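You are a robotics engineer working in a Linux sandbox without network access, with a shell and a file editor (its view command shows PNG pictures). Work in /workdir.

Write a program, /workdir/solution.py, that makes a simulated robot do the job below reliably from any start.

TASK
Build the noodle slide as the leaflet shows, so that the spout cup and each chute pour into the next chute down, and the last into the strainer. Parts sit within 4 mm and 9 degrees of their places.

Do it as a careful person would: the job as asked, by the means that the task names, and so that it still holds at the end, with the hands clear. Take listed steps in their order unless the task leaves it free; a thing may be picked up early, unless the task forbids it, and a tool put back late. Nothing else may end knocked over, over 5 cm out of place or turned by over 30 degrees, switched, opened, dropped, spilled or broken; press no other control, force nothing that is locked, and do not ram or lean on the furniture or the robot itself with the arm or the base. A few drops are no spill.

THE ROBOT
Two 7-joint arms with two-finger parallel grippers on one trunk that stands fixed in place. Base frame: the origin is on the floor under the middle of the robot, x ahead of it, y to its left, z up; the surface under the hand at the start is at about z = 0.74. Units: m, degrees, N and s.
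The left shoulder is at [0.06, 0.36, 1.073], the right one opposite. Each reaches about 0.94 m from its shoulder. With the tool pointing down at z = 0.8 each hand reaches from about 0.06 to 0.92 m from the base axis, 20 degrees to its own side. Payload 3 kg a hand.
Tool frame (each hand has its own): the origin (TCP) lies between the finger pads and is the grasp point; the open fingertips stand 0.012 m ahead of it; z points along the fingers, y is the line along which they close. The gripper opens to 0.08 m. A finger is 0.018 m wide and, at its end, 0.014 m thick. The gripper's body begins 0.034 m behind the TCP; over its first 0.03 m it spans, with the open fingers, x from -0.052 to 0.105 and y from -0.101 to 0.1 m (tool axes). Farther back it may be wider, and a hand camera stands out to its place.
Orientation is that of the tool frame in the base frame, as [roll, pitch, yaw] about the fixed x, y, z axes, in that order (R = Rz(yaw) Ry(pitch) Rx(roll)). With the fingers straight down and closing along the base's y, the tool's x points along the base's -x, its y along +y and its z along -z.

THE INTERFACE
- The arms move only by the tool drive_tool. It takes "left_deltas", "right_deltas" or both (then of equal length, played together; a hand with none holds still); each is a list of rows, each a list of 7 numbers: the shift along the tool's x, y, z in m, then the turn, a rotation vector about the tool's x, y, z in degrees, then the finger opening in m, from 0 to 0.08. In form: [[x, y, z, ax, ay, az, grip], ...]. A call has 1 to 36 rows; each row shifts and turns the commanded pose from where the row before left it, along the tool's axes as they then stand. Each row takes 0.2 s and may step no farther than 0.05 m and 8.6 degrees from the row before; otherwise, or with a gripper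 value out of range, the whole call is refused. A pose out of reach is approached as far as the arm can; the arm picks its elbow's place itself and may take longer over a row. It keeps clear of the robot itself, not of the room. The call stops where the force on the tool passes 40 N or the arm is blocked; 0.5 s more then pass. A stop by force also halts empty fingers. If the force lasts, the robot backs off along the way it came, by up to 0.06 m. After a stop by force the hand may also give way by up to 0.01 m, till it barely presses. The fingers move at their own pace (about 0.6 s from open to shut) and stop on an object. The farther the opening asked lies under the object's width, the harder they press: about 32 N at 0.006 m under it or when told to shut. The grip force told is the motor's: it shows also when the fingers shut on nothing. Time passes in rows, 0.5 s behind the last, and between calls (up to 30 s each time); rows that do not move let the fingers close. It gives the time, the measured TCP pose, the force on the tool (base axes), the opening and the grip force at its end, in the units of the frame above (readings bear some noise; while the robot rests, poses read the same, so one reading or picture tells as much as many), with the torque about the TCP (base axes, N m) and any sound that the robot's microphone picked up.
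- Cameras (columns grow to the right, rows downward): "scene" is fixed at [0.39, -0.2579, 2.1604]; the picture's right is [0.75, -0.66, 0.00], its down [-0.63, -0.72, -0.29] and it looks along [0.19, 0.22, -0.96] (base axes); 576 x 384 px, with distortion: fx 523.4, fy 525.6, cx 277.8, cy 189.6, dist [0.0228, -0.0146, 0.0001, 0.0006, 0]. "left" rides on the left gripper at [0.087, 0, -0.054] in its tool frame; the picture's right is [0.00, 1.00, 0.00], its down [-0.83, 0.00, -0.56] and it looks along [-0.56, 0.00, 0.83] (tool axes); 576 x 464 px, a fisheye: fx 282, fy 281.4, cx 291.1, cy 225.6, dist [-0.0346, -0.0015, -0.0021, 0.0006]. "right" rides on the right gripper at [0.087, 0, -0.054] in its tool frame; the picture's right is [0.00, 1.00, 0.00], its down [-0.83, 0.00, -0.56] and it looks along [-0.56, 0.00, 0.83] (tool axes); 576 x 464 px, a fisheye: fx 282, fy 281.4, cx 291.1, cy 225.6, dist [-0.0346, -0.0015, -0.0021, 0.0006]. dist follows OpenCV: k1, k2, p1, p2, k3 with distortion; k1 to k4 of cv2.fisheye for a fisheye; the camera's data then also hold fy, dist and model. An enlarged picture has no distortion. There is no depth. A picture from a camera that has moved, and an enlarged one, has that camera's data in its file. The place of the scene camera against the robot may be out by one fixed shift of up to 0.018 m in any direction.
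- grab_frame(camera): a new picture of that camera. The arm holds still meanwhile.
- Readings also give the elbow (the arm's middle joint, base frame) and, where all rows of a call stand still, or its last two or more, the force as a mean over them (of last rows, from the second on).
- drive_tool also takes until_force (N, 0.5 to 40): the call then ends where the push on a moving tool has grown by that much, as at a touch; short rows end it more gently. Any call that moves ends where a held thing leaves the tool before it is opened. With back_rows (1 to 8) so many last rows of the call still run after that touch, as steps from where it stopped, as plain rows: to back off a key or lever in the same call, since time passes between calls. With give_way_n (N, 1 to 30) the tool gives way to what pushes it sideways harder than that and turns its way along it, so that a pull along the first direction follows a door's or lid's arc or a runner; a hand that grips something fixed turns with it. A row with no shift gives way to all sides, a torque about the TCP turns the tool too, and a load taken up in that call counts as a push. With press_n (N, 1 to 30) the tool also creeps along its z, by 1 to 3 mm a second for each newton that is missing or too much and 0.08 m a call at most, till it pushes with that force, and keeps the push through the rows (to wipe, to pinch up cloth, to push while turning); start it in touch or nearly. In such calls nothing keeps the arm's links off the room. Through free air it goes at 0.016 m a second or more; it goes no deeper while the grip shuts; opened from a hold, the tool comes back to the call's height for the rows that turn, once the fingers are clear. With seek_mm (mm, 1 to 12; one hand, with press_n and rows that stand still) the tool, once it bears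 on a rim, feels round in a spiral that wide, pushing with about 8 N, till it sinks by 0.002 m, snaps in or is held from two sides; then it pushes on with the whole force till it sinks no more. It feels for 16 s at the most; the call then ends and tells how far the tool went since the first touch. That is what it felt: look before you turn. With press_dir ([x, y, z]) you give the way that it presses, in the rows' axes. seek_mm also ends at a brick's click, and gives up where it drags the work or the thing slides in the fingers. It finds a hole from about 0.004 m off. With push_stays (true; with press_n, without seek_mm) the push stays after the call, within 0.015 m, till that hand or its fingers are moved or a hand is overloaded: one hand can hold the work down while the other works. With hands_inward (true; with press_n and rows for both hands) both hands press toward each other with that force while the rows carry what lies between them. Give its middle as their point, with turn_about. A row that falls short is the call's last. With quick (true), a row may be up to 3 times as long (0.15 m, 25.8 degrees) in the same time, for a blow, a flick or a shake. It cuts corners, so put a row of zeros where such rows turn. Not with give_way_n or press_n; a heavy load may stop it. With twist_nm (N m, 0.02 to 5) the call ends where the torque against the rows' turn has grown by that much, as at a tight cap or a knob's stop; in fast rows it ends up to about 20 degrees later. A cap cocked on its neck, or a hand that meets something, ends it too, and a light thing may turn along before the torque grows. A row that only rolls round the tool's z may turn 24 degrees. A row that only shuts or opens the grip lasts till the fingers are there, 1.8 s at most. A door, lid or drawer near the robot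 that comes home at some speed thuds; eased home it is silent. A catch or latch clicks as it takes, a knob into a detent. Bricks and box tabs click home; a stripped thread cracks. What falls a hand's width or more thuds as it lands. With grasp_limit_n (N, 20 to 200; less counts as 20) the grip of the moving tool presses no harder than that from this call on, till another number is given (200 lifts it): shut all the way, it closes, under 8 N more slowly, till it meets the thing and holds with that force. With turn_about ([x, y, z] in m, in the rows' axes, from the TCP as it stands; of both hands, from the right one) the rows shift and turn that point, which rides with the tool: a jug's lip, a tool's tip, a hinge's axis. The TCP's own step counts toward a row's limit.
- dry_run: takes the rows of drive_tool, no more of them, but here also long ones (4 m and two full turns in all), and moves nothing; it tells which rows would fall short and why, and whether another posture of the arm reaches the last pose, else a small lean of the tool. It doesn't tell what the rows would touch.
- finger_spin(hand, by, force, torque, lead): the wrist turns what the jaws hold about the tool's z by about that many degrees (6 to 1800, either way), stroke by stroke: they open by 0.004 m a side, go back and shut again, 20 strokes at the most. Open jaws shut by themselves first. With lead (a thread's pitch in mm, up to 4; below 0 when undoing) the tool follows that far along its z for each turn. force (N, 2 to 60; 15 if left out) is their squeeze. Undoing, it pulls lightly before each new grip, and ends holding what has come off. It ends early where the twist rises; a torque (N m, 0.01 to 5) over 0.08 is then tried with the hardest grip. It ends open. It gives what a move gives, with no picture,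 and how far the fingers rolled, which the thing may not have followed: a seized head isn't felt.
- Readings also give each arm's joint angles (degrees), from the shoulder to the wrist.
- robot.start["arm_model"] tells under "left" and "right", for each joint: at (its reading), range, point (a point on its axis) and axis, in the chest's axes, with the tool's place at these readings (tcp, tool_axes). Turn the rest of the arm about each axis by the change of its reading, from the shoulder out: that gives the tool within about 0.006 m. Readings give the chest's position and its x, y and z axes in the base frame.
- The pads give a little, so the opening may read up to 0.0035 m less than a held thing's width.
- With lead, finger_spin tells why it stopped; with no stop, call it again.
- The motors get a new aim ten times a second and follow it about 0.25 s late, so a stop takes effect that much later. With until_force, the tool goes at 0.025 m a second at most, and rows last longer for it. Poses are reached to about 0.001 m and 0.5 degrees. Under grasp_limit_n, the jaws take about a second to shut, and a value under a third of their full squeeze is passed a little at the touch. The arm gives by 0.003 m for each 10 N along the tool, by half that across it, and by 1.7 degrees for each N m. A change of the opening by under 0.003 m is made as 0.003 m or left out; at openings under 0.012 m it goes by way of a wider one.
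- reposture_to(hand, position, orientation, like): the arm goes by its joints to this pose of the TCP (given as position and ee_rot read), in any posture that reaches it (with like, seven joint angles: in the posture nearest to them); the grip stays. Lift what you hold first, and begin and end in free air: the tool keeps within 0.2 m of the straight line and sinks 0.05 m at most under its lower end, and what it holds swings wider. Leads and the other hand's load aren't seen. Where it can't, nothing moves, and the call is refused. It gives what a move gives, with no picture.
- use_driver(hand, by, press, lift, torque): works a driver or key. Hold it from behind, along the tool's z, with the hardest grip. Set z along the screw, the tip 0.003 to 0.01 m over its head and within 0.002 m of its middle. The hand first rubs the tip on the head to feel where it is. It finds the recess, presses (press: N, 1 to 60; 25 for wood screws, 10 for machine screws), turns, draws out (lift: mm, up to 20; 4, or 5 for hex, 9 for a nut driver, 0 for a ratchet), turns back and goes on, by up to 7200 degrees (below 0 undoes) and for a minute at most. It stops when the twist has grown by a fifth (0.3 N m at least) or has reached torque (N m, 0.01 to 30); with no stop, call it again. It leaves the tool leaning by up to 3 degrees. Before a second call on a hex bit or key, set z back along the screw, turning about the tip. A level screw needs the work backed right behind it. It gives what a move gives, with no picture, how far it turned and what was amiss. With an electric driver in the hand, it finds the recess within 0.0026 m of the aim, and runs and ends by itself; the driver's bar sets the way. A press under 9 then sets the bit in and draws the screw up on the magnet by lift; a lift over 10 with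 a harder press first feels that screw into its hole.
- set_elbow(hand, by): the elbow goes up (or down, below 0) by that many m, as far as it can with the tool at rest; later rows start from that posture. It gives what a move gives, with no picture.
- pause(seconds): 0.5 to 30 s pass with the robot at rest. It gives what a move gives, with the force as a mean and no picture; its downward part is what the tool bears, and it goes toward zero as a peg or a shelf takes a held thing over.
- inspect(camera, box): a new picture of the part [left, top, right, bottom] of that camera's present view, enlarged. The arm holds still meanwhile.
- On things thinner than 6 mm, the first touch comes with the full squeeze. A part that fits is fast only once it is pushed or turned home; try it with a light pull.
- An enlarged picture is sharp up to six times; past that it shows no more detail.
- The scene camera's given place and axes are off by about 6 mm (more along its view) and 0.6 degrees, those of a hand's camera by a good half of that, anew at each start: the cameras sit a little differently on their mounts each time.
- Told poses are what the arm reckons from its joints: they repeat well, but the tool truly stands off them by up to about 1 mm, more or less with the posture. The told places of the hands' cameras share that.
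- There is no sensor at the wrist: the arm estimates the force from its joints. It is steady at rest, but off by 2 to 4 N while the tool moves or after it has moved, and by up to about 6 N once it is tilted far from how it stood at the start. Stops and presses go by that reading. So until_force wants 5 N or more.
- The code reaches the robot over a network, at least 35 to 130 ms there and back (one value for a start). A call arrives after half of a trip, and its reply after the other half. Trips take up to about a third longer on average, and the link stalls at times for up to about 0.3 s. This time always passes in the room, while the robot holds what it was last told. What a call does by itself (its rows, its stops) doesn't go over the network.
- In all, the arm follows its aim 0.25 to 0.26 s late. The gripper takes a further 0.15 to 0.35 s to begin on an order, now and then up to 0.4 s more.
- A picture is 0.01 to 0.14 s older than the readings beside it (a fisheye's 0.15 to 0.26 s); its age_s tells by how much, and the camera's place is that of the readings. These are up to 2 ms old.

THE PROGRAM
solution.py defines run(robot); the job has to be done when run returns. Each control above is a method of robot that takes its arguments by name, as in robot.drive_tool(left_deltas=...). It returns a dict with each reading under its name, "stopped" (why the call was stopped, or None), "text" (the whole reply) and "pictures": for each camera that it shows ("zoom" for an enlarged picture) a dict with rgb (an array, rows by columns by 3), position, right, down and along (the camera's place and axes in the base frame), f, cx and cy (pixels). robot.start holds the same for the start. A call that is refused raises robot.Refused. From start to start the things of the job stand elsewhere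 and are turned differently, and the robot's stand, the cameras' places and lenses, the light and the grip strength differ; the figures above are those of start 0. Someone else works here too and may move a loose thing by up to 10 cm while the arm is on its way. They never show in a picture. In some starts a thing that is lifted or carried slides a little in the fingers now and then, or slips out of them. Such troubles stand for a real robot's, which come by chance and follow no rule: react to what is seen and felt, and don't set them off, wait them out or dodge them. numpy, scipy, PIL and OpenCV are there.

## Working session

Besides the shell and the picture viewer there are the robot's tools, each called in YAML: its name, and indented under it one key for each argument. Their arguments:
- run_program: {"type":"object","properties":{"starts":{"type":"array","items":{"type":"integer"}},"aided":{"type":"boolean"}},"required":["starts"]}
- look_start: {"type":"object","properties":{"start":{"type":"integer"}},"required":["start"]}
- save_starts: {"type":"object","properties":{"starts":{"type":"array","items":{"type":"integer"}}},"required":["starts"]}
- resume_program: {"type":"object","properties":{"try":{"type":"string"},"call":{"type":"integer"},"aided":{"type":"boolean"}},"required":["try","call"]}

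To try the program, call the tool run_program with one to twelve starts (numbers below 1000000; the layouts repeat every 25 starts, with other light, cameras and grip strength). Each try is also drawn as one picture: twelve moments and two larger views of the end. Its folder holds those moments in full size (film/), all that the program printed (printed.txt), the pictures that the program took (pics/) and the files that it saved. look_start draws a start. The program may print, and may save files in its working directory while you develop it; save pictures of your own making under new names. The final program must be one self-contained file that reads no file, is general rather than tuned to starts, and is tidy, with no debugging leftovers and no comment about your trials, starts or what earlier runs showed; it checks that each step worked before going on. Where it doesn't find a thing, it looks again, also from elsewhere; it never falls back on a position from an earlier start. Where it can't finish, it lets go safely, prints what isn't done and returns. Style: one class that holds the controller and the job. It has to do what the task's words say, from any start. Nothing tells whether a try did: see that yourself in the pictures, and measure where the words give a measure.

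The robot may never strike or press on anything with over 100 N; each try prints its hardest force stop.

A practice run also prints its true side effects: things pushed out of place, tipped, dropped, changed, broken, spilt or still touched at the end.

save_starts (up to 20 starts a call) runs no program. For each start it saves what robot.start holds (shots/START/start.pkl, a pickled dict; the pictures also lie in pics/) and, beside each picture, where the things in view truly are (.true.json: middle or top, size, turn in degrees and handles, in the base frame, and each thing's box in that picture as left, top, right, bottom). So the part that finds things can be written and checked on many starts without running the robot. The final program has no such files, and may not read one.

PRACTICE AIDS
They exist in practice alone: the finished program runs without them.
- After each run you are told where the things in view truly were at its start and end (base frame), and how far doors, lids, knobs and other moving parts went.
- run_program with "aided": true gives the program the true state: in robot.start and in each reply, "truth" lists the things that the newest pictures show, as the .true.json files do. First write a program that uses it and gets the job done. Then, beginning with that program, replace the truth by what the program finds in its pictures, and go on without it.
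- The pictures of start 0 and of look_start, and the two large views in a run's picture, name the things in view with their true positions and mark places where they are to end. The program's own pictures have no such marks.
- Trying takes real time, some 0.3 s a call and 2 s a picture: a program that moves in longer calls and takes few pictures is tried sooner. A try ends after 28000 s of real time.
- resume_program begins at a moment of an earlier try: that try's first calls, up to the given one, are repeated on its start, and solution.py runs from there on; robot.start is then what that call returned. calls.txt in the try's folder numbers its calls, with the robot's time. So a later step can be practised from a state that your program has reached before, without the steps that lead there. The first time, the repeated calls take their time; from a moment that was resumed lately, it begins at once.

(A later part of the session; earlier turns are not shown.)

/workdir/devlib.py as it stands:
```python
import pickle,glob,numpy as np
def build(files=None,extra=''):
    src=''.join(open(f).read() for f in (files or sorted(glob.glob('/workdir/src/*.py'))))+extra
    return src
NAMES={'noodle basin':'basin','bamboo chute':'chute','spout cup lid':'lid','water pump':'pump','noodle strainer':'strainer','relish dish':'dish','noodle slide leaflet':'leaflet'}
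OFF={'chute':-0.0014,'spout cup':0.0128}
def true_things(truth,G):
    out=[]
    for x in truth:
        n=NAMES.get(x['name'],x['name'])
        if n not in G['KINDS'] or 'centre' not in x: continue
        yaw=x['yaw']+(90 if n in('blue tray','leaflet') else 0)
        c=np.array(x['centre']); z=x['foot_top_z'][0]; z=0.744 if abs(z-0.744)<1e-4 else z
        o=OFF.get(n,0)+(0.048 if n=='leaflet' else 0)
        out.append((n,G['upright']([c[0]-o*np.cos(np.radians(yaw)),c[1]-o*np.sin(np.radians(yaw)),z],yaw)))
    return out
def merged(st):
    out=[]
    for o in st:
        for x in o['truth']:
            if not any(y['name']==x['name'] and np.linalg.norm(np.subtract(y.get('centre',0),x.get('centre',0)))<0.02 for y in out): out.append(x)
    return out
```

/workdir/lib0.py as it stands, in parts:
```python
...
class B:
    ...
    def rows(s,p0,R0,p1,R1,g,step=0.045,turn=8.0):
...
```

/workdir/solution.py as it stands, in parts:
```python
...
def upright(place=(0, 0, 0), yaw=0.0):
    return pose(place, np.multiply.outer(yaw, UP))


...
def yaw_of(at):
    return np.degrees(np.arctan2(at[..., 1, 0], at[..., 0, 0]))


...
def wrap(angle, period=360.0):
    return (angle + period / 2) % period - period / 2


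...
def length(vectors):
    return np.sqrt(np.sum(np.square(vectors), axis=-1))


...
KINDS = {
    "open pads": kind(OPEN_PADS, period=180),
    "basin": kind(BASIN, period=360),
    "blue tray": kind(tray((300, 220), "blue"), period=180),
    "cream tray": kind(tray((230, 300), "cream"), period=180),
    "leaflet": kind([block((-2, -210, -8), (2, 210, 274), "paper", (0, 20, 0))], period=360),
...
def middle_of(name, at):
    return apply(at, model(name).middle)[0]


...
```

run_program:
  starts: [1000,1003,1006,1009,1012,1015,1018,1021]

```text
start 1000: the program ran to its end; ended at 410 s after 198 calls; force stops 0; side effects: none; picture: runs/053_start1000/film.png
truly, at the start (base frame, m): noodle basin middle [0.765, 0.031, 0.756], turned -92.0 degrees; shortest pillar middle [0.724, 0.475, 0.769], turned 2.0 degrees; short pillar middle [0.668, 0.473, 0.793], turned 2.0 degrees; tall pillar middle [0.612, 0.47, 0.818], turned 2.0 degrees; tallest pillar middle [0.556, 0.468, 0.836], turned 2.0 degrees; bamboo chute middle [0.648, 0.251, 0.77], turned 2.0 degrees; bamboo chute middle [0.644, 0.327, 0.77], turned 2.0 degrees; bamboo chute middle [0.641, 0.403, 0.77], turned 2.0 degrees; spout cup middle [0.802, -0.202, 0.775], turned -128.0 degrees; spout cup lid middle [0.684, -0.308, 0.756], turned 176.0 degrees; water pump middle [0.804, -0.319, 0.771], turned 115.0 degrees; noodle strainer middle [0.69, -0.225, 0.764], turned 180.0 degrees; relish dish middle [0.568, -0.222, 0.757], turned 70.0 degrees; relish dish middle [0.577, -0.347, 0.757], turned 42.0 degrees; cream tray middle [0.645, 0.357, 0.747], turned 2.0 degrees; blue tray middle [0.695, -0.27, 0.747], turned -90.0 degrees
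truly, at the end (base frame, m): noodle basin middle [0.623, 0.011, 0.756], turned -92.0 degrees; shortest pillar middle [0.546, -0.025, 0.777], turned -91.0 degrees; short pillar middle [0.628, -0.079, 0.801], turned -92.0 degrees; tall pillar middle [0.689, 0.004, 0.826], turned -91.0 degrees; tallest pillar middle [0.692, 0.114, 0.844], turned -1.0 degrees; bamboo chute middle [0.546, -0.027, 0.813], turned 89.0 degrees; bamboo chute middle [0.629, -0.08, 0.862], turned 178.0 degrees; bamboo chute middle [0.689, 0.005, 0.911], turned -92.0 degrees; spout cup middle [0.692, 0.102, 0.953], turned -91.0 degrees; spout cup lid middle [0.692, 0.115, 0.989], turned 80.0 degrees; water pump middle [0.63, 0.121, 0.779], turned 86.0 degrees; noodle strainer middle [0.56, 0.071, 0.766], turned 134.0 degrees; relish dish middle [0.636, 0.048, 0.777], turned 58.0 degrees; relish dish middle [0.618, -0.015, 0.777], turned -8.0 degrees; blue tray middle [0.695, -0.27, 0.747], turned -90.0 degrees; cream tray middle [0.645, 0.357, 0.747], turned 2.0 degrees
The noodle slide is built.

start 1003: the program ran to its end; ended at 401 s after 196 calls; force stops 0; side effects: none; picture: runs/053_start1003/film.png
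truly, at the start (base frame, m): noodle basin middle [0.827, -0.001, 0.756], turned -10.0 degrees; shortest pillar middle [0.789, 0.465, 0.769], turned 0.0 degrees; short pillar middle [0.733, 0.465, 0.793], turned 0.0 degrees; tall pillar middle [0.677, 0.465, 0.818], turned 0.0 degrees; tallest pillar middle [0.621, 0.465, 0.836], turned 0.0 degrees; bamboo chute middle [0.703, 0.244, 0.77], turned 0.0 degrees; bamboo chute middle [0.703, 0.32, 0.77], turned 0.0 degrees; bamboo chute middle [0.703, 0.396, 0.77], turned 0.0 degrees; spout cup middle [0.853, -0.244, 0.775], turned 54.0 degrees; spout cup lid middle [0.736, -0.323, 0.756], turned 177.0 degrees; water pump middle [0.811, -0.351, 0.771], turned 150.0 degrees; noodle strainer middle [0.745, -0.246, 0.764], turned 79.0 degrees; relish dish middle [0.654, -0.237, 0.757], turned 122.0 degrees; relish dish middle [0.655, -0.313, 0.757], turned 107.0 degrees; cream tray middle [0.705, 0.35, 0.747], turned 0.0 degrees; blue tray middle [0.744, -0.268, 0.747], turned -93.0 degrees
truly, at the end (base frame, m): noodle basin middle [0.736, 0.045, 0.756], turned 20.0 degrees; shortest pillar middle [0.797, -0.012, 0.777], turned -70.0 degrees; short pillar middle [0.817, 0.084, 0.801], turned -159.0 degrees; tall pillar middle [0.718, 0.109, 0.826], turned 21.0 degrees; tallest pillar middle [0.614, 0.072, 0.844], turned 20.0 degrees; bamboo chute middle [0.799, -0.011, 0.813], turned -160.0 degrees; bamboo chute middle [0.817, 0.086, 0.862], turned -71.0 degrees; bamboo chute middle [0.716, 0.108, 0.911], turned 20.0 degrees; spout cup middle [0.627, 0.076, 0.953], turned 20.0 degrees; spout cup lid middle [0.614, 0.071, 0.989], turned -166.0 degrees; water pump middle [0.631, 0.011, 0.779], turned 17.0 degrees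; noodle strainer middle [0.703, -0.034, 0.766], turned 154.0 degrees; relish dish middle [0.696, 0.044, 0.777], turned -4.0 degrees; relish dish middle [0.762, 0.051, 0.777], turned -165.0 degrees; cream tray middle [0.705, 0.35, 0.747], turned 0.0 degrees; blue tray middle [0.744, -0.268, 0.747], turned -93.0 degrees
Trouble: the grip has to be planned anew.
The noodle slide is built.

start 1006: the program ran to its end; ended at 448 s after 201 calls; force stops 0; side effects: none; picture: runs/053_start1006/film.png
truly, at the start (base frame, m): noodle basin middle [0.791, -0.022, 0.756], turned -167.0 degrees; shortest pillar middle [0.793, 0.407, 0.769], turned 0.0 degrees; short pillar middle [0.737, 0.407, 0.793], turned 0.0 degrees; tall pillar middle [0.681, 0.407, 0.818], turned 0.0 degrees; tallest pillar middle [0.625, 0.407, 0.836], turned 0.0 degrees; bamboo chute middle [0.708, 0.186, 0.77], turned 0.0 degrees; bamboo chute middle [0.707, 0.262, 0.77], turned 0.0 degrees; bamboo chute middle [0.707, 0.338, 0.77], turned 0.0 degrees; spout cup middle [0.934, -0.348, 0.771], turned 84.0 degrees; spout cup lid middle [0.73, -0.44, 0.756], turned -179.0 degrees; water pump middle [0.939, -0.443, 0.768], turned 55.0 degrees; noodle strainer middle [0.762, -0.36, 0.764], turned -98.0 degrees; relish dish middle [0.646, -0.307, 0.757], turned 10.0 degrees; relish dish middle [0.607, -0.447, 0.757], turned -59.0 degrees; cream tray middle [0.709, 0.292, 0.747], turned 0.0 degrees; blue tray middle [0.734, -0.385, 0.747], turned -89.0 degrees
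truly, at the end (base frame, m): noodle basin middle [0.671, -0.072, 0.756], turned 102.0 degrees; shortest pillar middle [0.737, -0.02, 0.777], turned -168.0 degrees; short pillar middle [0.645, 0.014, 0.801], turned -168.0 degrees; tall pillar middle [0.605, -0.08, 0.826], turned -168.0 degrees; tallest pillar middle [0.628, -0.189, 0.844], turned 102.0 degrees; bamboo chute middle [0.737, -0.018, 0.813], turned -78.0 degrees; bamboo chute middle [0.643, 0.013, 0.862], turned 12.0 degrees; bamboo chute middle [0.606, -0.082, 0.911], turned 102.0 degrees; spout cup middle [0.626, -0.176, 0.953], turned 103.0 degrees; spout cup lid middle [0.629, -0.188, 0.989], turned -88.0 degrees; water pump middle [0.69, -0.18, 0.779], turned 101.0 degrees; noodle strainer middle [0.746, -0.115, 0.766], turned 117.0 degrees; relish dish middle [0.667, -0.111, 0.777], turned 153.0 degrees; relish dish middle [0.67, -0.045, 0.777], turned 41.0 degrees; cream tray middle [0.709, 0.292, 0.747], turned 0.0 degrees; blue tray middle [0.734, -0.385, 0.747], turned -89.0 degrees
Trouble: the basin didn't slide along.
The noodle slide is built.

start 1009: the program ran to its end; ended at 407 s after 208 calls; force stops 0; side effects: none; picture: runs/053_start1009/film.png
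truly, at the start (base frame, m): noodle basin middle [0.749, 0.015, 0.756], turned -91.0 degrees; shortest pillar middle [0.739, 0.465, 0.769], turned 0.0 degrees; short pillar middle [0.683, 0.465, 0.793], turned 0.0 degrees; tall pillar middle [0.627, 0.465, 0.818], turned 0.0 degrees; tallest pillar middle [0.571, 0.465, 0.836], turned 0.0 degrees; bamboo chute middle [0.628, 0.248, 0.77], turned -1.0 degrees; bamboo chute middle [0.653, 0.32, 0.77], turned 0.0 degrees; bamboo chute middle [0.653, 0.396, 0.77], turned 0.0 degrees; spout cup middle [0.898, -0.275, 0.771], turned -55.0 degrees; spout cup lid middle [0.724, -0.311, 0.756], turned -96.0 degrees; water pump middle [0.885, -0.358, 0.768], turned -91.0 degrees; noodle strainer middle [0.757, -0.222, 0.764], turned 27.0 degrees; relish dish middle [0.577, -0.199, 0.757], turned 131.0 degrees; relish dish middle [0.586, -0.347, 0.757], turned 81.0 degrees; blue tray middle [0.695, -0.27, 0.747], turned -90.0 degrees; cream tray middle [0.655, 0.35, 0.747], turned 0.0 degrees
truly, at the end (base frame, m): noodle basin middle [0.639, 0.013, 0.756], turned -92.0 degrees; shortest pillar middle [0.564, -0.023, 0.777], turned -92.0 degrees; short pillar middle [0.645, -0.077, 0.801], turned -92.0 degrees; tall pillar middle [0.705, 0.007, 0.826], turned -91.0 degrees; tallest pillar middle [0.709, 0.116, 0.844], turned -1.0 degrees; bamboo chute middle [0.564, -0.025, 0.813], turned 88.0 degrees; bamboo chute middle [0.647, -0.077, 0.862], turned 179.0 degrees; bamboo chute middle [0.705, 0.008, 0.911], turned -92.0 degrees; spout cup middle [0.708, 0.104, 0.953], turned -92.0 degrees; spout cup lid middle [0.708, 0.116, 0.989], turned 128.0 degrees; water pump middle [0.646, 0.123, 0.779], turned -4.0 degrees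; noodle strainer middle [0.577, 0.073, 0.766], turned 19.0 degrees; relish dish middle [0.653, 0.051, 0.777], turned 141.0 degrees; relish dish middle [0.635, -0.013, 0.777], turned -19.0 degrees; cream tray middle [0.655, 0.35, 0.747], turned 0.0 degrees; blue tray middle [0.695, -0.27, 0.747], turned -90.0 degrees
The noodle slide is built.

start 1012: the program ran to its end; ended at 453 s after 210 calls; force stops 0; side effects: none; picture: runs/053_start1012/film.png
truly, at the start (base frame, m): noodle basin middle [0.752, 0.081, 0.756], turned -94.0 degrees; shortest pillar middle [0.728, 0.536, 0.769], turned 3.0 degrees; short pillar middle [0.672, 0.533, 0.793], turned 3.0 degrees; tall pillar middle [0.616, 0.529, 0.818], turned 3.0 degrees; tallest pillar middle [0.56, 0.526, 0.836], turned 3.0 degrees; bamboo chute middle [0.655, 0.31, 0.77], turned 3.0 degrees; bamboo chute middle [0.651, 0.386, 0.77], turned 3.0 degrees; bamboo chute middle [0.646, 0.462, 0.77], turned 3.0 degrees; spout cup middle [0.804, -0.179, 0.775], turned 58.0 degrees; spout cup lid middle [0.699, -0.294, 0.756], turned -176.0 degrees; water pump middle [0.796, -0.275, 0.771], turned 85.0 degrees; noodle strainer middle [0.674, -0.16, 0.764], turned -12.0 degrees; relish dish middle [0.597, -0.201, 0.757], turned -176.0 degrees; relish dish middle [0.602, -0.312, 0.757], turned -139.0 degrees; blue tray middle [0.7, -0.239, 0.747], turned -86.0 degrees; cream tray middle [0.651, 0.416, 0.747], turned 3.0 degrees
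truly, at the end (base frame, m): noodle basin middle [0.636, 0.041, 0.756], turned -94.0 degrees; shortest pillar middle [0.558, 0.009, 0.777], turned -94.0 degrees; short pillar middle [0.637, -0.049, 0.801], turned -94.0 degrees; tall pillar middle [0.702, 0.031, 0.826], turned -94.0 degrees; tallest pillar middle [0.709, 0.141, 0.844], turned -94.0 degrees; bamboo chute middle [0.558, 0.007, 0.813], turned 86.0 degrees; bamboo chute middle [0.639, -0.049, 0.862], turned 176.0 degrees; bamboo chute middle [0.701, 0.033, 0.911], turned -95.0 degrees; spout cup middle [0.709, 0.129, 0.953], turned -94.0 degrees; spout cup lid middle [0.71, 0.141, 0.989], turned -36.0 degrees; water pump middle [0.648, 0.15, 0.779], turned -7.0 degrees; noodle strainer middle [0.576, 0.102, 0.766], turned -61.0 degrees; relish dish middle [0.651, 0.078, 0.777], turned -58.0 degrees; relish dish middle [0.63, 0.015, 0.777], turned 159.0 degrees; cream tray middle [0.651, 0.416, 0.747], turned 3.0 degrees; blue tray middle [0.7, -0.239, 0.747], turned -86.0 degrees
Trouble: the grip has to be planned anew.
The noodle slide is built.

start 1015: the program ran to its end; ended at 414 s after 209 calls; force stops 0; side effects: none; picture: runs/053_start1015/film.png
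truly, at the start (base frame, m): noodle basin middle [0.78, 0.041, 0.756], turned -171.0 degrees; shortest pillar middle [0.723, 0.485, 0.769], turned 1.0 degrees; short pillar middle [0.667, 0.484, 0.793], turned 1.0 degrees; tall pillar middle [0.611, 0.483, 0.818], turned 1.0 degrees; tallest pillar middle [0.555, 0.481, 0.836], turned 1.0 degrees; bamboo chute middle [0.589, 0.274, 0.77], turned -1.0 degrees; bamboo chute middle [0.641, 0.338, 0.77], turned 1.0 degrees; bamboo chute middle [0.583, 0.4, 0.77], turned -178.0 degrees; spout cup middle [0.881, -0.233, 0.771], turned 85.0 degrees; spout cup lid middle [0.619, -0.355, 0.756], turned 165.0 degrees; water pump middle [0.807, -0.347, 0.771], turned 35.0 degrees; noodle strainer middle [0.725, -0.246, 0.764], turned -160.0 degrees; relish dish middle [0.59, -0.204, 0.757], turned 28.0 degrees; relish dish middle [0.606, -0.283, 0.757], turned 90.0 degrees; cream tray middle [0.642, 0.368, 0.747], turned 1.0 degrees; blue tray middle [0.686, -0.281, 0.747], turned -85.0 degrees
truly, at the end (base frame, m): noodle basin middle [0.672, 0.002, 0.756], turned -171.0 degrees; shortest pillar middle [0.623, 0.07, 0.777], turned -81.0 degrees; short pillar middle [0.585, -0.021, 0.801], turned -171.0 degrees; tall pillar middle [0.677, -0.064, 0.826], turned -171.0 degrees; tallest pillar middle [0.786, -0.047, 0.844], turned -81.0 degrees; bamboo chute middle [0.621, 0.07, 0.813], turned 9.0 degrees; bamboo chute middle [0.585, -0.022, 0.862], turned 99.0 degrees; bamboo chute middle [0.679, -0.064, 0.911], turned -171.0 degrees; spout cup middle [0.774, -0.049, 0.953], turned -172.0 degrees; spout cup lid middle [0.786, -0.047, 0.989], turned -12.0 degrees; water pump middle [0.781, 0.015, 0.779], turned 8.0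 degrees; noodle strainer middle [0.719, 0.074, 0.766], turned 143.0 degrees; relish dish middle [0.711, -0.003, 0.777], turned -91.0 degrees; relish dish middle [0.646, 0.002, 0.777], turned -64.0 degrees; cream tray middle [0.642, 0.368, 0.747], turned 1.0 degrees; blue tray middle [0.686, -0.281, 0.747], turned -85.0 degrees
The noodle slide is built.

start 1018: the program ran to its end; ended at 522 s after 246 calls; force stops 0; side effects: none; picture: runs/053_start1018/film.png
truly, at the start (base frame, m): noodle basin middle [0.805, 0.025, 0.756], turned 167.0 degrees; shortest pillar middle [0.784, 0.456, 0.769], turned -1.0 degrees; short pillar middle [0.728, 0.457, 0.793], turned -1.0 degrees; tall pillar middle [0.672, 0.458, 0.818], turned -1.0 degrees; tallest pillar middle [0.616, 0.459, 0.836], turned -1.0 degrees; bamboo chute middle [0.694, 0.237, 0.77], turned -1.0 degrees; bamboo chute middle [0.695, 0.313, 0.77], turned -1.0 degrees; bamboo chute middle [0.697, 0.389, 0.77], turned -1.0 degrees; spout cup middle [0.94, -0.25, 0.771], turned 113.0 degrees; spout cup lid middle [0.762, -0.376, 0.756], turned 30.0 degrees; water pump middle [0.814, -0.267, 0.771], turned 70.0 degrees; noodle strainer middle [0.74, -0.275, 0.764], turned 180.0 degrees; relish dish middle [0.62, -0.246, 0.757], turned -58.0 degrees; relish dish middle [0.664, -0.394, 0.757], turned 49.0 degrees; cream tray middle [0.698, 0.343, 0.747], turned -1.0 degrees; blue tray middle [0.745, -0.32, 0.747], turned -90.0 degrees
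truly, at the end (base frame, m): noodle basin middle [0.723, -0.027, 0.756], turned 135.0 degrees; shortest pillar middle [0.749, 0.053, 0.777], turned -135.0 degrees; short pillar middle [0.654, 0.031, 0.801], turned -135.0 degrees; tall pillar middle [0.672, -0.07, 0.826], turned -136.0 degrees; tallest pillar middle [0.751, -0.147, 0.844], turned -44.0 degrees; bamboo chute middle [0.748, 0.054, 0.813], turned -45.0 degrees; bamboo chute middle [0.652, 0.029, 0.862], turned 45.0 degrees; bamboo chute middle [0.674, -0.071, 0.911], turned 135.0 degrees; spout cup middle [0.742, -0.139, 0.953], turned 134.0 degrees; spout cup lid middle [0.751, -0.148, 0.989], turned 142.0 degrees; water pump middle [0.798, -0.107, 0.779], turned 46.0 degrees; noodle strainer middle [0.81, -0.022, 0.766], turned 135.0 degrees; relish dish middle [0.742, -0.062, 0.777], turned 87.0 degrees; relish dish middle [0.707, -0.006, 0.777], turned -84.0 degrees; cream tray middle [0.698, 0.343, 0.747], turned -1.0 degrees; blue tray middle [0.745, -0.32, 0.747], turned -90.0 degrees
Trouble: the tallest pillar didn't sink into its place.
The noodle slide is built.

start 1021: the program ran to its end; ended at 503 s after 234 calls; force stops 0; side effects: none; picture: runs/053_start1021/film.png
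truly, at the start (base frame, m): noodle basin middle [0.805, 0.024, 0.756], turned -92.0 degrees; shortest pillar middle [0.789, 0.465, 0.769], turned 0.0 degrees; short pillar middle [0.733, 0.465, 0.793], turned 0.0 degrees; tall pillar middle [0.677, 0.465, 0.818], turned 0.0 degrees; tallest pillar middle [0.621, 0.465, 0.836], turned 0.0 degrees; bamboo chute middle [0.703, 0.244, 0.77], turned 0.0 degrees; bamboo chute middle [0.659, 0.324, 0.77], turned 1.0 degrees; bamboo chute middle [0.683, 0.396, 0.77], turned -171.0 degrees; spout cup middle [0.911, -0.198, 0.771], turned 107.0 degrees; spout cup lid middle [0.74, -0.325, 0.756], turned 180.0 degrees; water pump middle [0.858, -0.352, 0.771], turned 137.0 degrees; noodle strainer middle [0.769, -0.242, 0.764], turned -121.0 degrees; relish dish middle [0.669, -0.183, 0.757], turned 109.0 degrees; relish dish middle [0.645, -0.315, 0.757], turned 180.0 degrees; blue tray middle [0.745, -0.27, 0.747], turned -90.0 degrees
truly, at the end (base frame, m): noodle basin middle [0.696, 0.009, 0.756], turned -93.0 degrees; shortest pillar middle [0.62, -0.025, 0.777], turned -93.0 degrees; short pillar middle [0.699, -0.082, 0.801], turned 177.0 degrees; tall pillar middle [0.762, 0.0, 0.826], turned 177.0 degrees; tallest pillar middle [0.768, 0.11, 0.844], turned -93.0 degrees; bamboo chute middle [0.62, -0.026, 0.813], turned 87.0 degrees; bamboo chute middle [0.701, -0.082, 0.862], turned 177.0 degrees; bamboo chute middle [0.762, 0.001, 0.911], turned -93.0 degrees; spout cup middle [0.767, 0.098, 0.953], turned -93.0 degrees; spout cup lid middle [0.768, 0.11, 0.989], turned 73.0 degrees; water pump middle [0.706, 0.118, 0.779], turned 83.0 degrees; noodle strainer middle [0.636, 0.071, 0.766], turned 146.0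 degrees; relish dish middle [0.71, 0.045, 0.777], turned 61.0 degrees; relish dish middle [0.691, -0.016, 0.777], turned 68.0 degrees; cream tray middle [0.705, 0.35, 0.747], turned 0.0 degrees; blue tray middle [0.745, -0.27, 0.747], turned -90.0 degrees
Trouble: the basin isn't where it was.
Trouble: the grip has to be planned anew.
The noodle slide is built.
```

```bash
cd /workdir; ls runs | tail -10; ls runs/053_start1018 runs/053_start1018/film; md5sum solution.py; cat src/*.py | md5sum; grep -n "VERDICT" -B22 dev_tail.py | cut -c1-220
```

```text
052_start438
052_start439
053_start1000
053_start1003
053_start1006
053_start1009
053_start1012
053_start1015
053_start1018
053_start1021
runs/053_start1018:
calls.txt
film
film.png
pics
printed.txt
solution.py

runs/053_start1018/film:
00_0s.png
01_25s.png
02_69s.png
03_99s.png
04_124s.png
05_154s.png
06_196s.png
07_232s.png
08_291s.png
09_363s.png
10_434s.png
11_522s.png
5790548ac1e355c0ffab148232a377c3  solution.py
5790548ac1e355c0ffab148232a377c3  -
84-def _way(s,a,w):
85-    return w and '%s %s final=%s effort %.1f tilt %.0f open %.0f/%.0f along %.0f'%(w.part.name,w.hand,w.final,w.effort,(180-lean_of(w.grip.tool))*np.sign(-w.grip.tool[2,0]),w.grip.opening*1000,w.grip.width*1000,w.grip
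86-_wrap('plan',_way)
87-_wrap('find',lambda s,a,r:(a[0].name,r and (np.round(place_of(a[0].pose),3).tolist(),_err(a[0].name,a[0].pose))))
88-_wrap('calibrate',lambda s,a,r:(len(a[0]),[place_of(m)*1e3 for m in s.mount.values()],_err('basin',s.basin.pose)))
89-_wrap('slide_basin',lambda s,a,r:(a[0],place_of(a[1][-1]).tolist(),yaw_of(a[1][-1]),_err('basin',s.basin.pose))); _wrap('plan_clearing',lambda s,a,r:r.part.name)
90-_wrap('lower',lambda s,a,r:'twist %s gap %.1f'%(r,1000*(s.held.part.pose[2,3]-a[0][2,3]))+' '+_err(s.held.part.name,a[0]))
91-_wrap('fetch',lambda s,a,r:'w %.1f '%(1000*s.reading[s.held.hand+'_gripper_width'])+_err(s.held.part.name,s.held.part.pose))
92-_wrap('deliver',lambda s,a,r:'==== open %d'%len(s.open_steps())); _wrap('look_for',lambda s,a,r:a[0].name)
93-_wrap('check_held',lambda s,a,r:_err(s.held.part.name,s.held.part.pose)); _wrap('check_slide'); _wrap('withdraw'); _wrap('draw_basin_near'); _wrap('survey'); _wrap('put_aside')
94-def _verdict():
95-    T=[]
96-    for t in [_D.job.robot.r.grab_frame(camera='scene').get('truth')]+[p['truth'] for p in _D.pics[:-4:-1]]:
97-        T+=[x for x in t or [] if 'centre' in x and not any(y['name']==x['name'] and length(np.subtract(y['centre'],x['centre']))<0.02 for y in T)]
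98-    if not T: return
99-    _D.truth=T; b=_true('basin',pose())[1]; out=[]
100-    for name,seat in STEPS:
101-        t=_true(name,b@seat)
102-        if not t: out.append(name+' unseen'); continue
103-        e=place_of(t[1])-place_of(b@seat); y=wrap(yaw_of(t[1])-yaw_of(b@seat),KINDS[name].period or 90) if KINDS[name].period or name=='pump' else 0
104-        _L('END',name,e*1000,'yaw',y,'tilt',t[2].get('tilt'))
105-        if length(e)>0.003 or abs(y)>6 or t[2].get('tilt',0)>4: out.append('%s %.0fmm %.0f/%s'%(name,length(e)*1000,y,t[2].get('tilt')))
106:    print('VERDICT',out[:3] or 'ok')
```

View /workdir/runs/053_start1018/film.png

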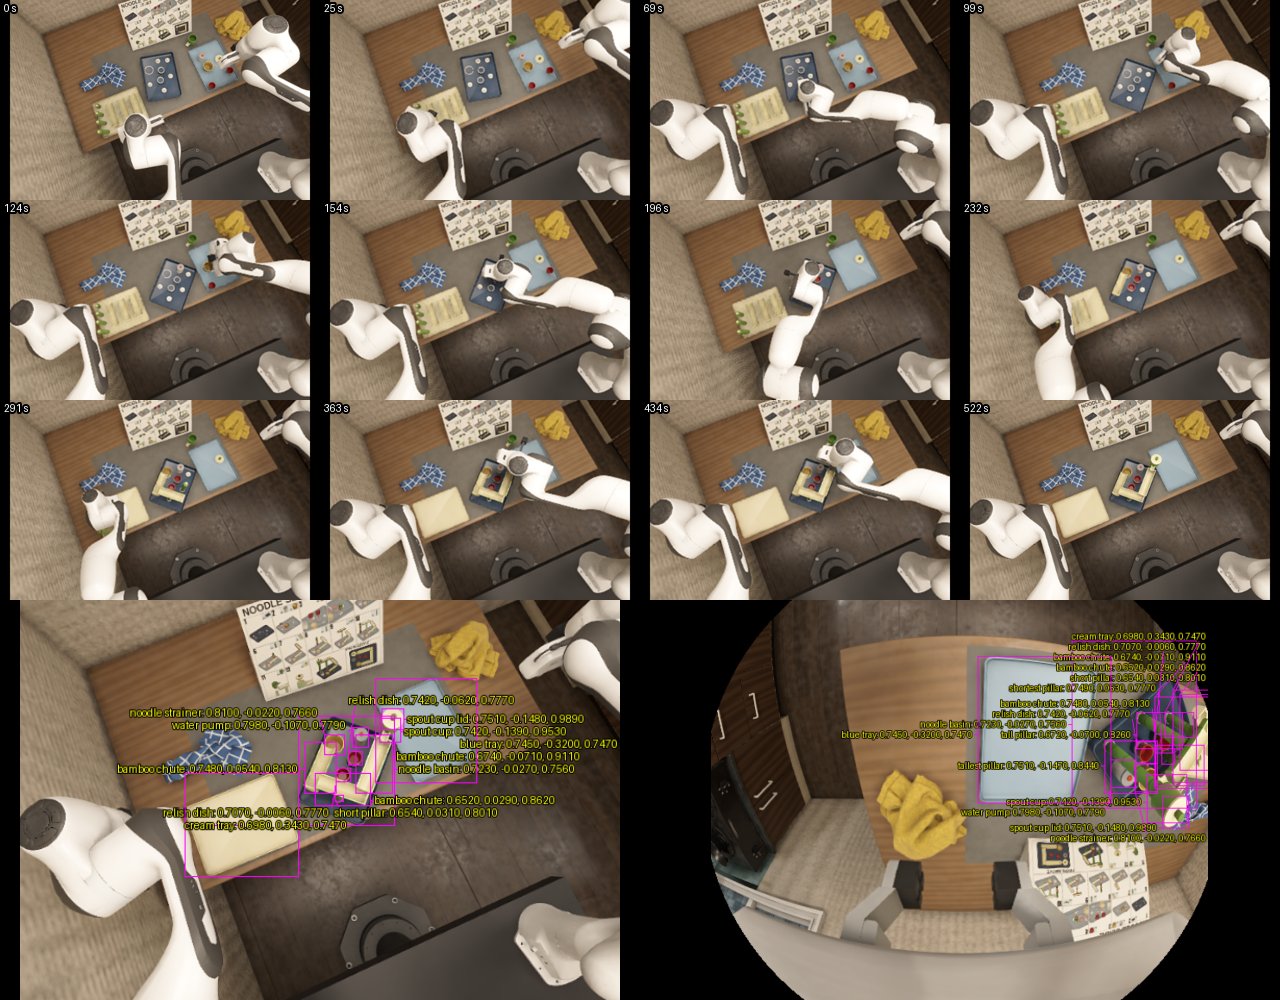

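```bash
cd /workdir; cat > ends.txt <<'E'
1000 .623 .011 .756 -92 | .546 -.025 .777 -91 | .628 -.079 .801 -92 | .689 .004 .826 -91 | .692 .114 .844 -1 | .546 -.027 .813 89 | .629 -.08 .862 178 | .689 .005 .911 -92 | .692 .102 .953 -91 | .692 .115 .989 80 | .63 .121 .779 86 | .56 .071 .766 134 | .636 .048 .777 58 | .618 -.015 .777 -8
1003 .736 .045 .756 20 | .797 -.012 .777 -70 | .817 .084 .801 -159 | .718 .109 .826 21 | .614 .072 .844 20 | .799 -.011 .813 -160 | .817 .086 .862 -71 | .716 .108 .911 20 | .627 .076 .953 20 | .614 .071 .989 -166 | .631 .011 .779 17 | .703 -.034 .766 154 | .696 .044 .777 -4 | .762 .051 .777 -165
1006 .671 -.072 .756 102 | .737 -.02 .777 -168 | .645 .014 .801 -168 | .605 -.08 .826 -168 | .628 -.189 .844 102 | .737 -.018 .813 -78 | .643 .013 .862 12 | .606 -.082 .911 102 | .626 -.176 .953 103 | .629 -.188 .989 -88 | .69 -.18 .779 101 | .746 -.115 .766 117 | .667 -.111 .777 153 | .67 -.045 .777 41
1009 .639 .013 .756 -92 | .564 -.023 .777 -92 | .645 -.077 .801 -92 | .705 .007 .826 -91 | .709 .116 .844 -1 | .564 -.025 .813 88 | .647 -.077 .862 179 | .705 .008 .911 -92 | .708 .104 .953 -92 | .708 .116 .989 128 | .646 .123 .779 -4 | .577 .073 .766 19 | .653 .051 .777 141 | .635 -.013 .777 -19
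1012 .636 .041 .756 -94 | .558 .009 .777 -94 | .637 -.049 .801 -94 | .702 .031 .826 -94 | .709 .141 .844 -94 | .558 .007 .813 86 | .639 -.049 .862 176 | .701 .033 .911 -95 | .709 .129 .953 -94 | .71 .141 .989 -36 | .648 .15 .779 -7 | .576 .102 .766 -61 | .651 .078 .777 -58 | .63 .015 .777 159
1015 .672 .002 .756 -171 | .623 .07 .777 -81 | .585 -.021 .801 -171 | .677 -.064 .826 -171 | .786 -.047 .844 -81 | .621 .07 .813 9 | .585 -.022 .862 99 | .679 -.064 .911 -171 | .774 -.049 .953 -172 | .786 -.047 .989 -12 | .781 .015 .779 8 | .719 .074 .766 143 | .711 -.003 .777 -91 | .646 .002 .777 -64
1018 .723 -.027 .756 135 | .749 .053 .777 -135 | .654 .031 .801 -135 | .672 -.07 .826 -136 | .751 -.147 .844 -44 | .748 .054 .813 -45 | .652 .029 .862 45 | .674 -.071 .911 135 | .742 -.139 .953 134 | .751 -.148 .989 142 | .798 -.107 .779 46 | .81 -.022 .766 135 | .742 -.062 .777 87 | .707 -.006 .777 -84
1021 .696 .009 .756 -93 | .62 -.025 .777 -93 | .699 -.082 .801 177 | .762 .0 .826 177 | .768 .11 .844 -93 | .62 -.026 .813 87 | .701 -.082 .862 177 | .762 .001 .911 -93 | .767 .098 .953 -93 | .768 .11 .989 73 | .706 .118 .779 83 | .636 .071 .766 146 | .71 .045 .777 61 | .691 -.016 .777 68
E
grep -n "def true_things" -A16 devlib.py | cut -c1-200; cat > measure_ends.py <<'E'
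import numpy as np, importlib.util
sp=importlib.util.spec_from_file_location('s','solution.py'); S=importlib.util.module_from_spec(sp); sp.loader.exec_module(S)
names=['shortest pillar','short pillar','tall pillar','tallest pillar','chute','chute','chute','spout cup','lid','pump','strainer','dish','dish']
for line in open('ends.txt'):
    n,rest=line.split(None,1); rows=[list(map(float,r.split())) if r.strip()!='-' else None for r in rest.split('|')]
    b=S.upright((*rows[0][:2],0.74),rows[0][3]); out=[]
    for name,seat in S.STEPS:
        want=b@seat; mid=S.middle_of(name,want); per=S.KINDS[name].period or (90 if name=='pump' else 0)
        c=[r for r,m in zip(rows[1:],names) if m==name and r]
        if not c: print(n,name,'not listed'); continue
        r=min(c,key=lambda r:S.length(r[:3]-mid))
        out.append((S.length(r[:3]-mid)*1e3,abs(S.wrap(r[3]-S.yaw_of(want),per)) if per else 0,name))
    d=max(out); a=max(out,key=lambda o:o[1])
    print(n,len(out),'parts; worst place %.1f mm (%s), worst turn %.0f deg (%s)'%(d[0],d[2],a[1],a[2]))
E
python3 measure_ends.py
```

```text
7:def true_things(truth,G):
8-    out=[]
9-    for x in truth:
10-        n=NAMES.get(x['name'],x['name'])
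11-        if n not in G['KINDS'] or 'centre' not in x: continue
12-        yaw=x['yaw']+(90 if n in('blue tray','leaflet') else 0)
13-        c=np.array(x['centre']); z=x['foot_top_z'][0]; z=0.744 if abs(z-0.744)<1e-4 else z
14-        o=OFF.get(n,0)+(0.048 if n=='leaflet' else 0)
15-        out.append((n,G['upright']([c[0]-o*np.cos(np.radians(yaw)),c[1]-o*np.sin(np.radians(yaw)),z],yaw)))
16-    return out
17-def merged(st):
18-    out=[]
19-    for o in st:
20-        for x in o['truth']:
21-            if not any(y['name']==x['name'] and np.linalg.norm(np.subtract(y.get('centre',0),x.get('centre',0)))<0.02 for y in out): out.append(x)
22-    return out
1000 13 parts; worst place 1.4 mm (chute), worst turn 2 deg (pump)
1003 13 parts; worst place 1.5 mm (tallest pillar), worst turn 3 deg (pump)
1006 13 parts; worst place 1.1 mm (tall pillar), worst turn 1 deg (pump)
1009 13 parts; worst place 1.8 mm (chute), worst turn 2 deg (pump)
1012 13 parts; worst place 1.5 mm (strainer), worst turn 3 deg (pump)
1015 13 parts; worst place 1.3 mm (short pillar), worst turn 1 deg (pump)
1018 13 parts; worst place 1.2 mm (tallest pillar), worst turn 1 deg (pump)
1021 13 parts; worst place 1.4 mm (dish), worst turn 4 deg (pump)
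```

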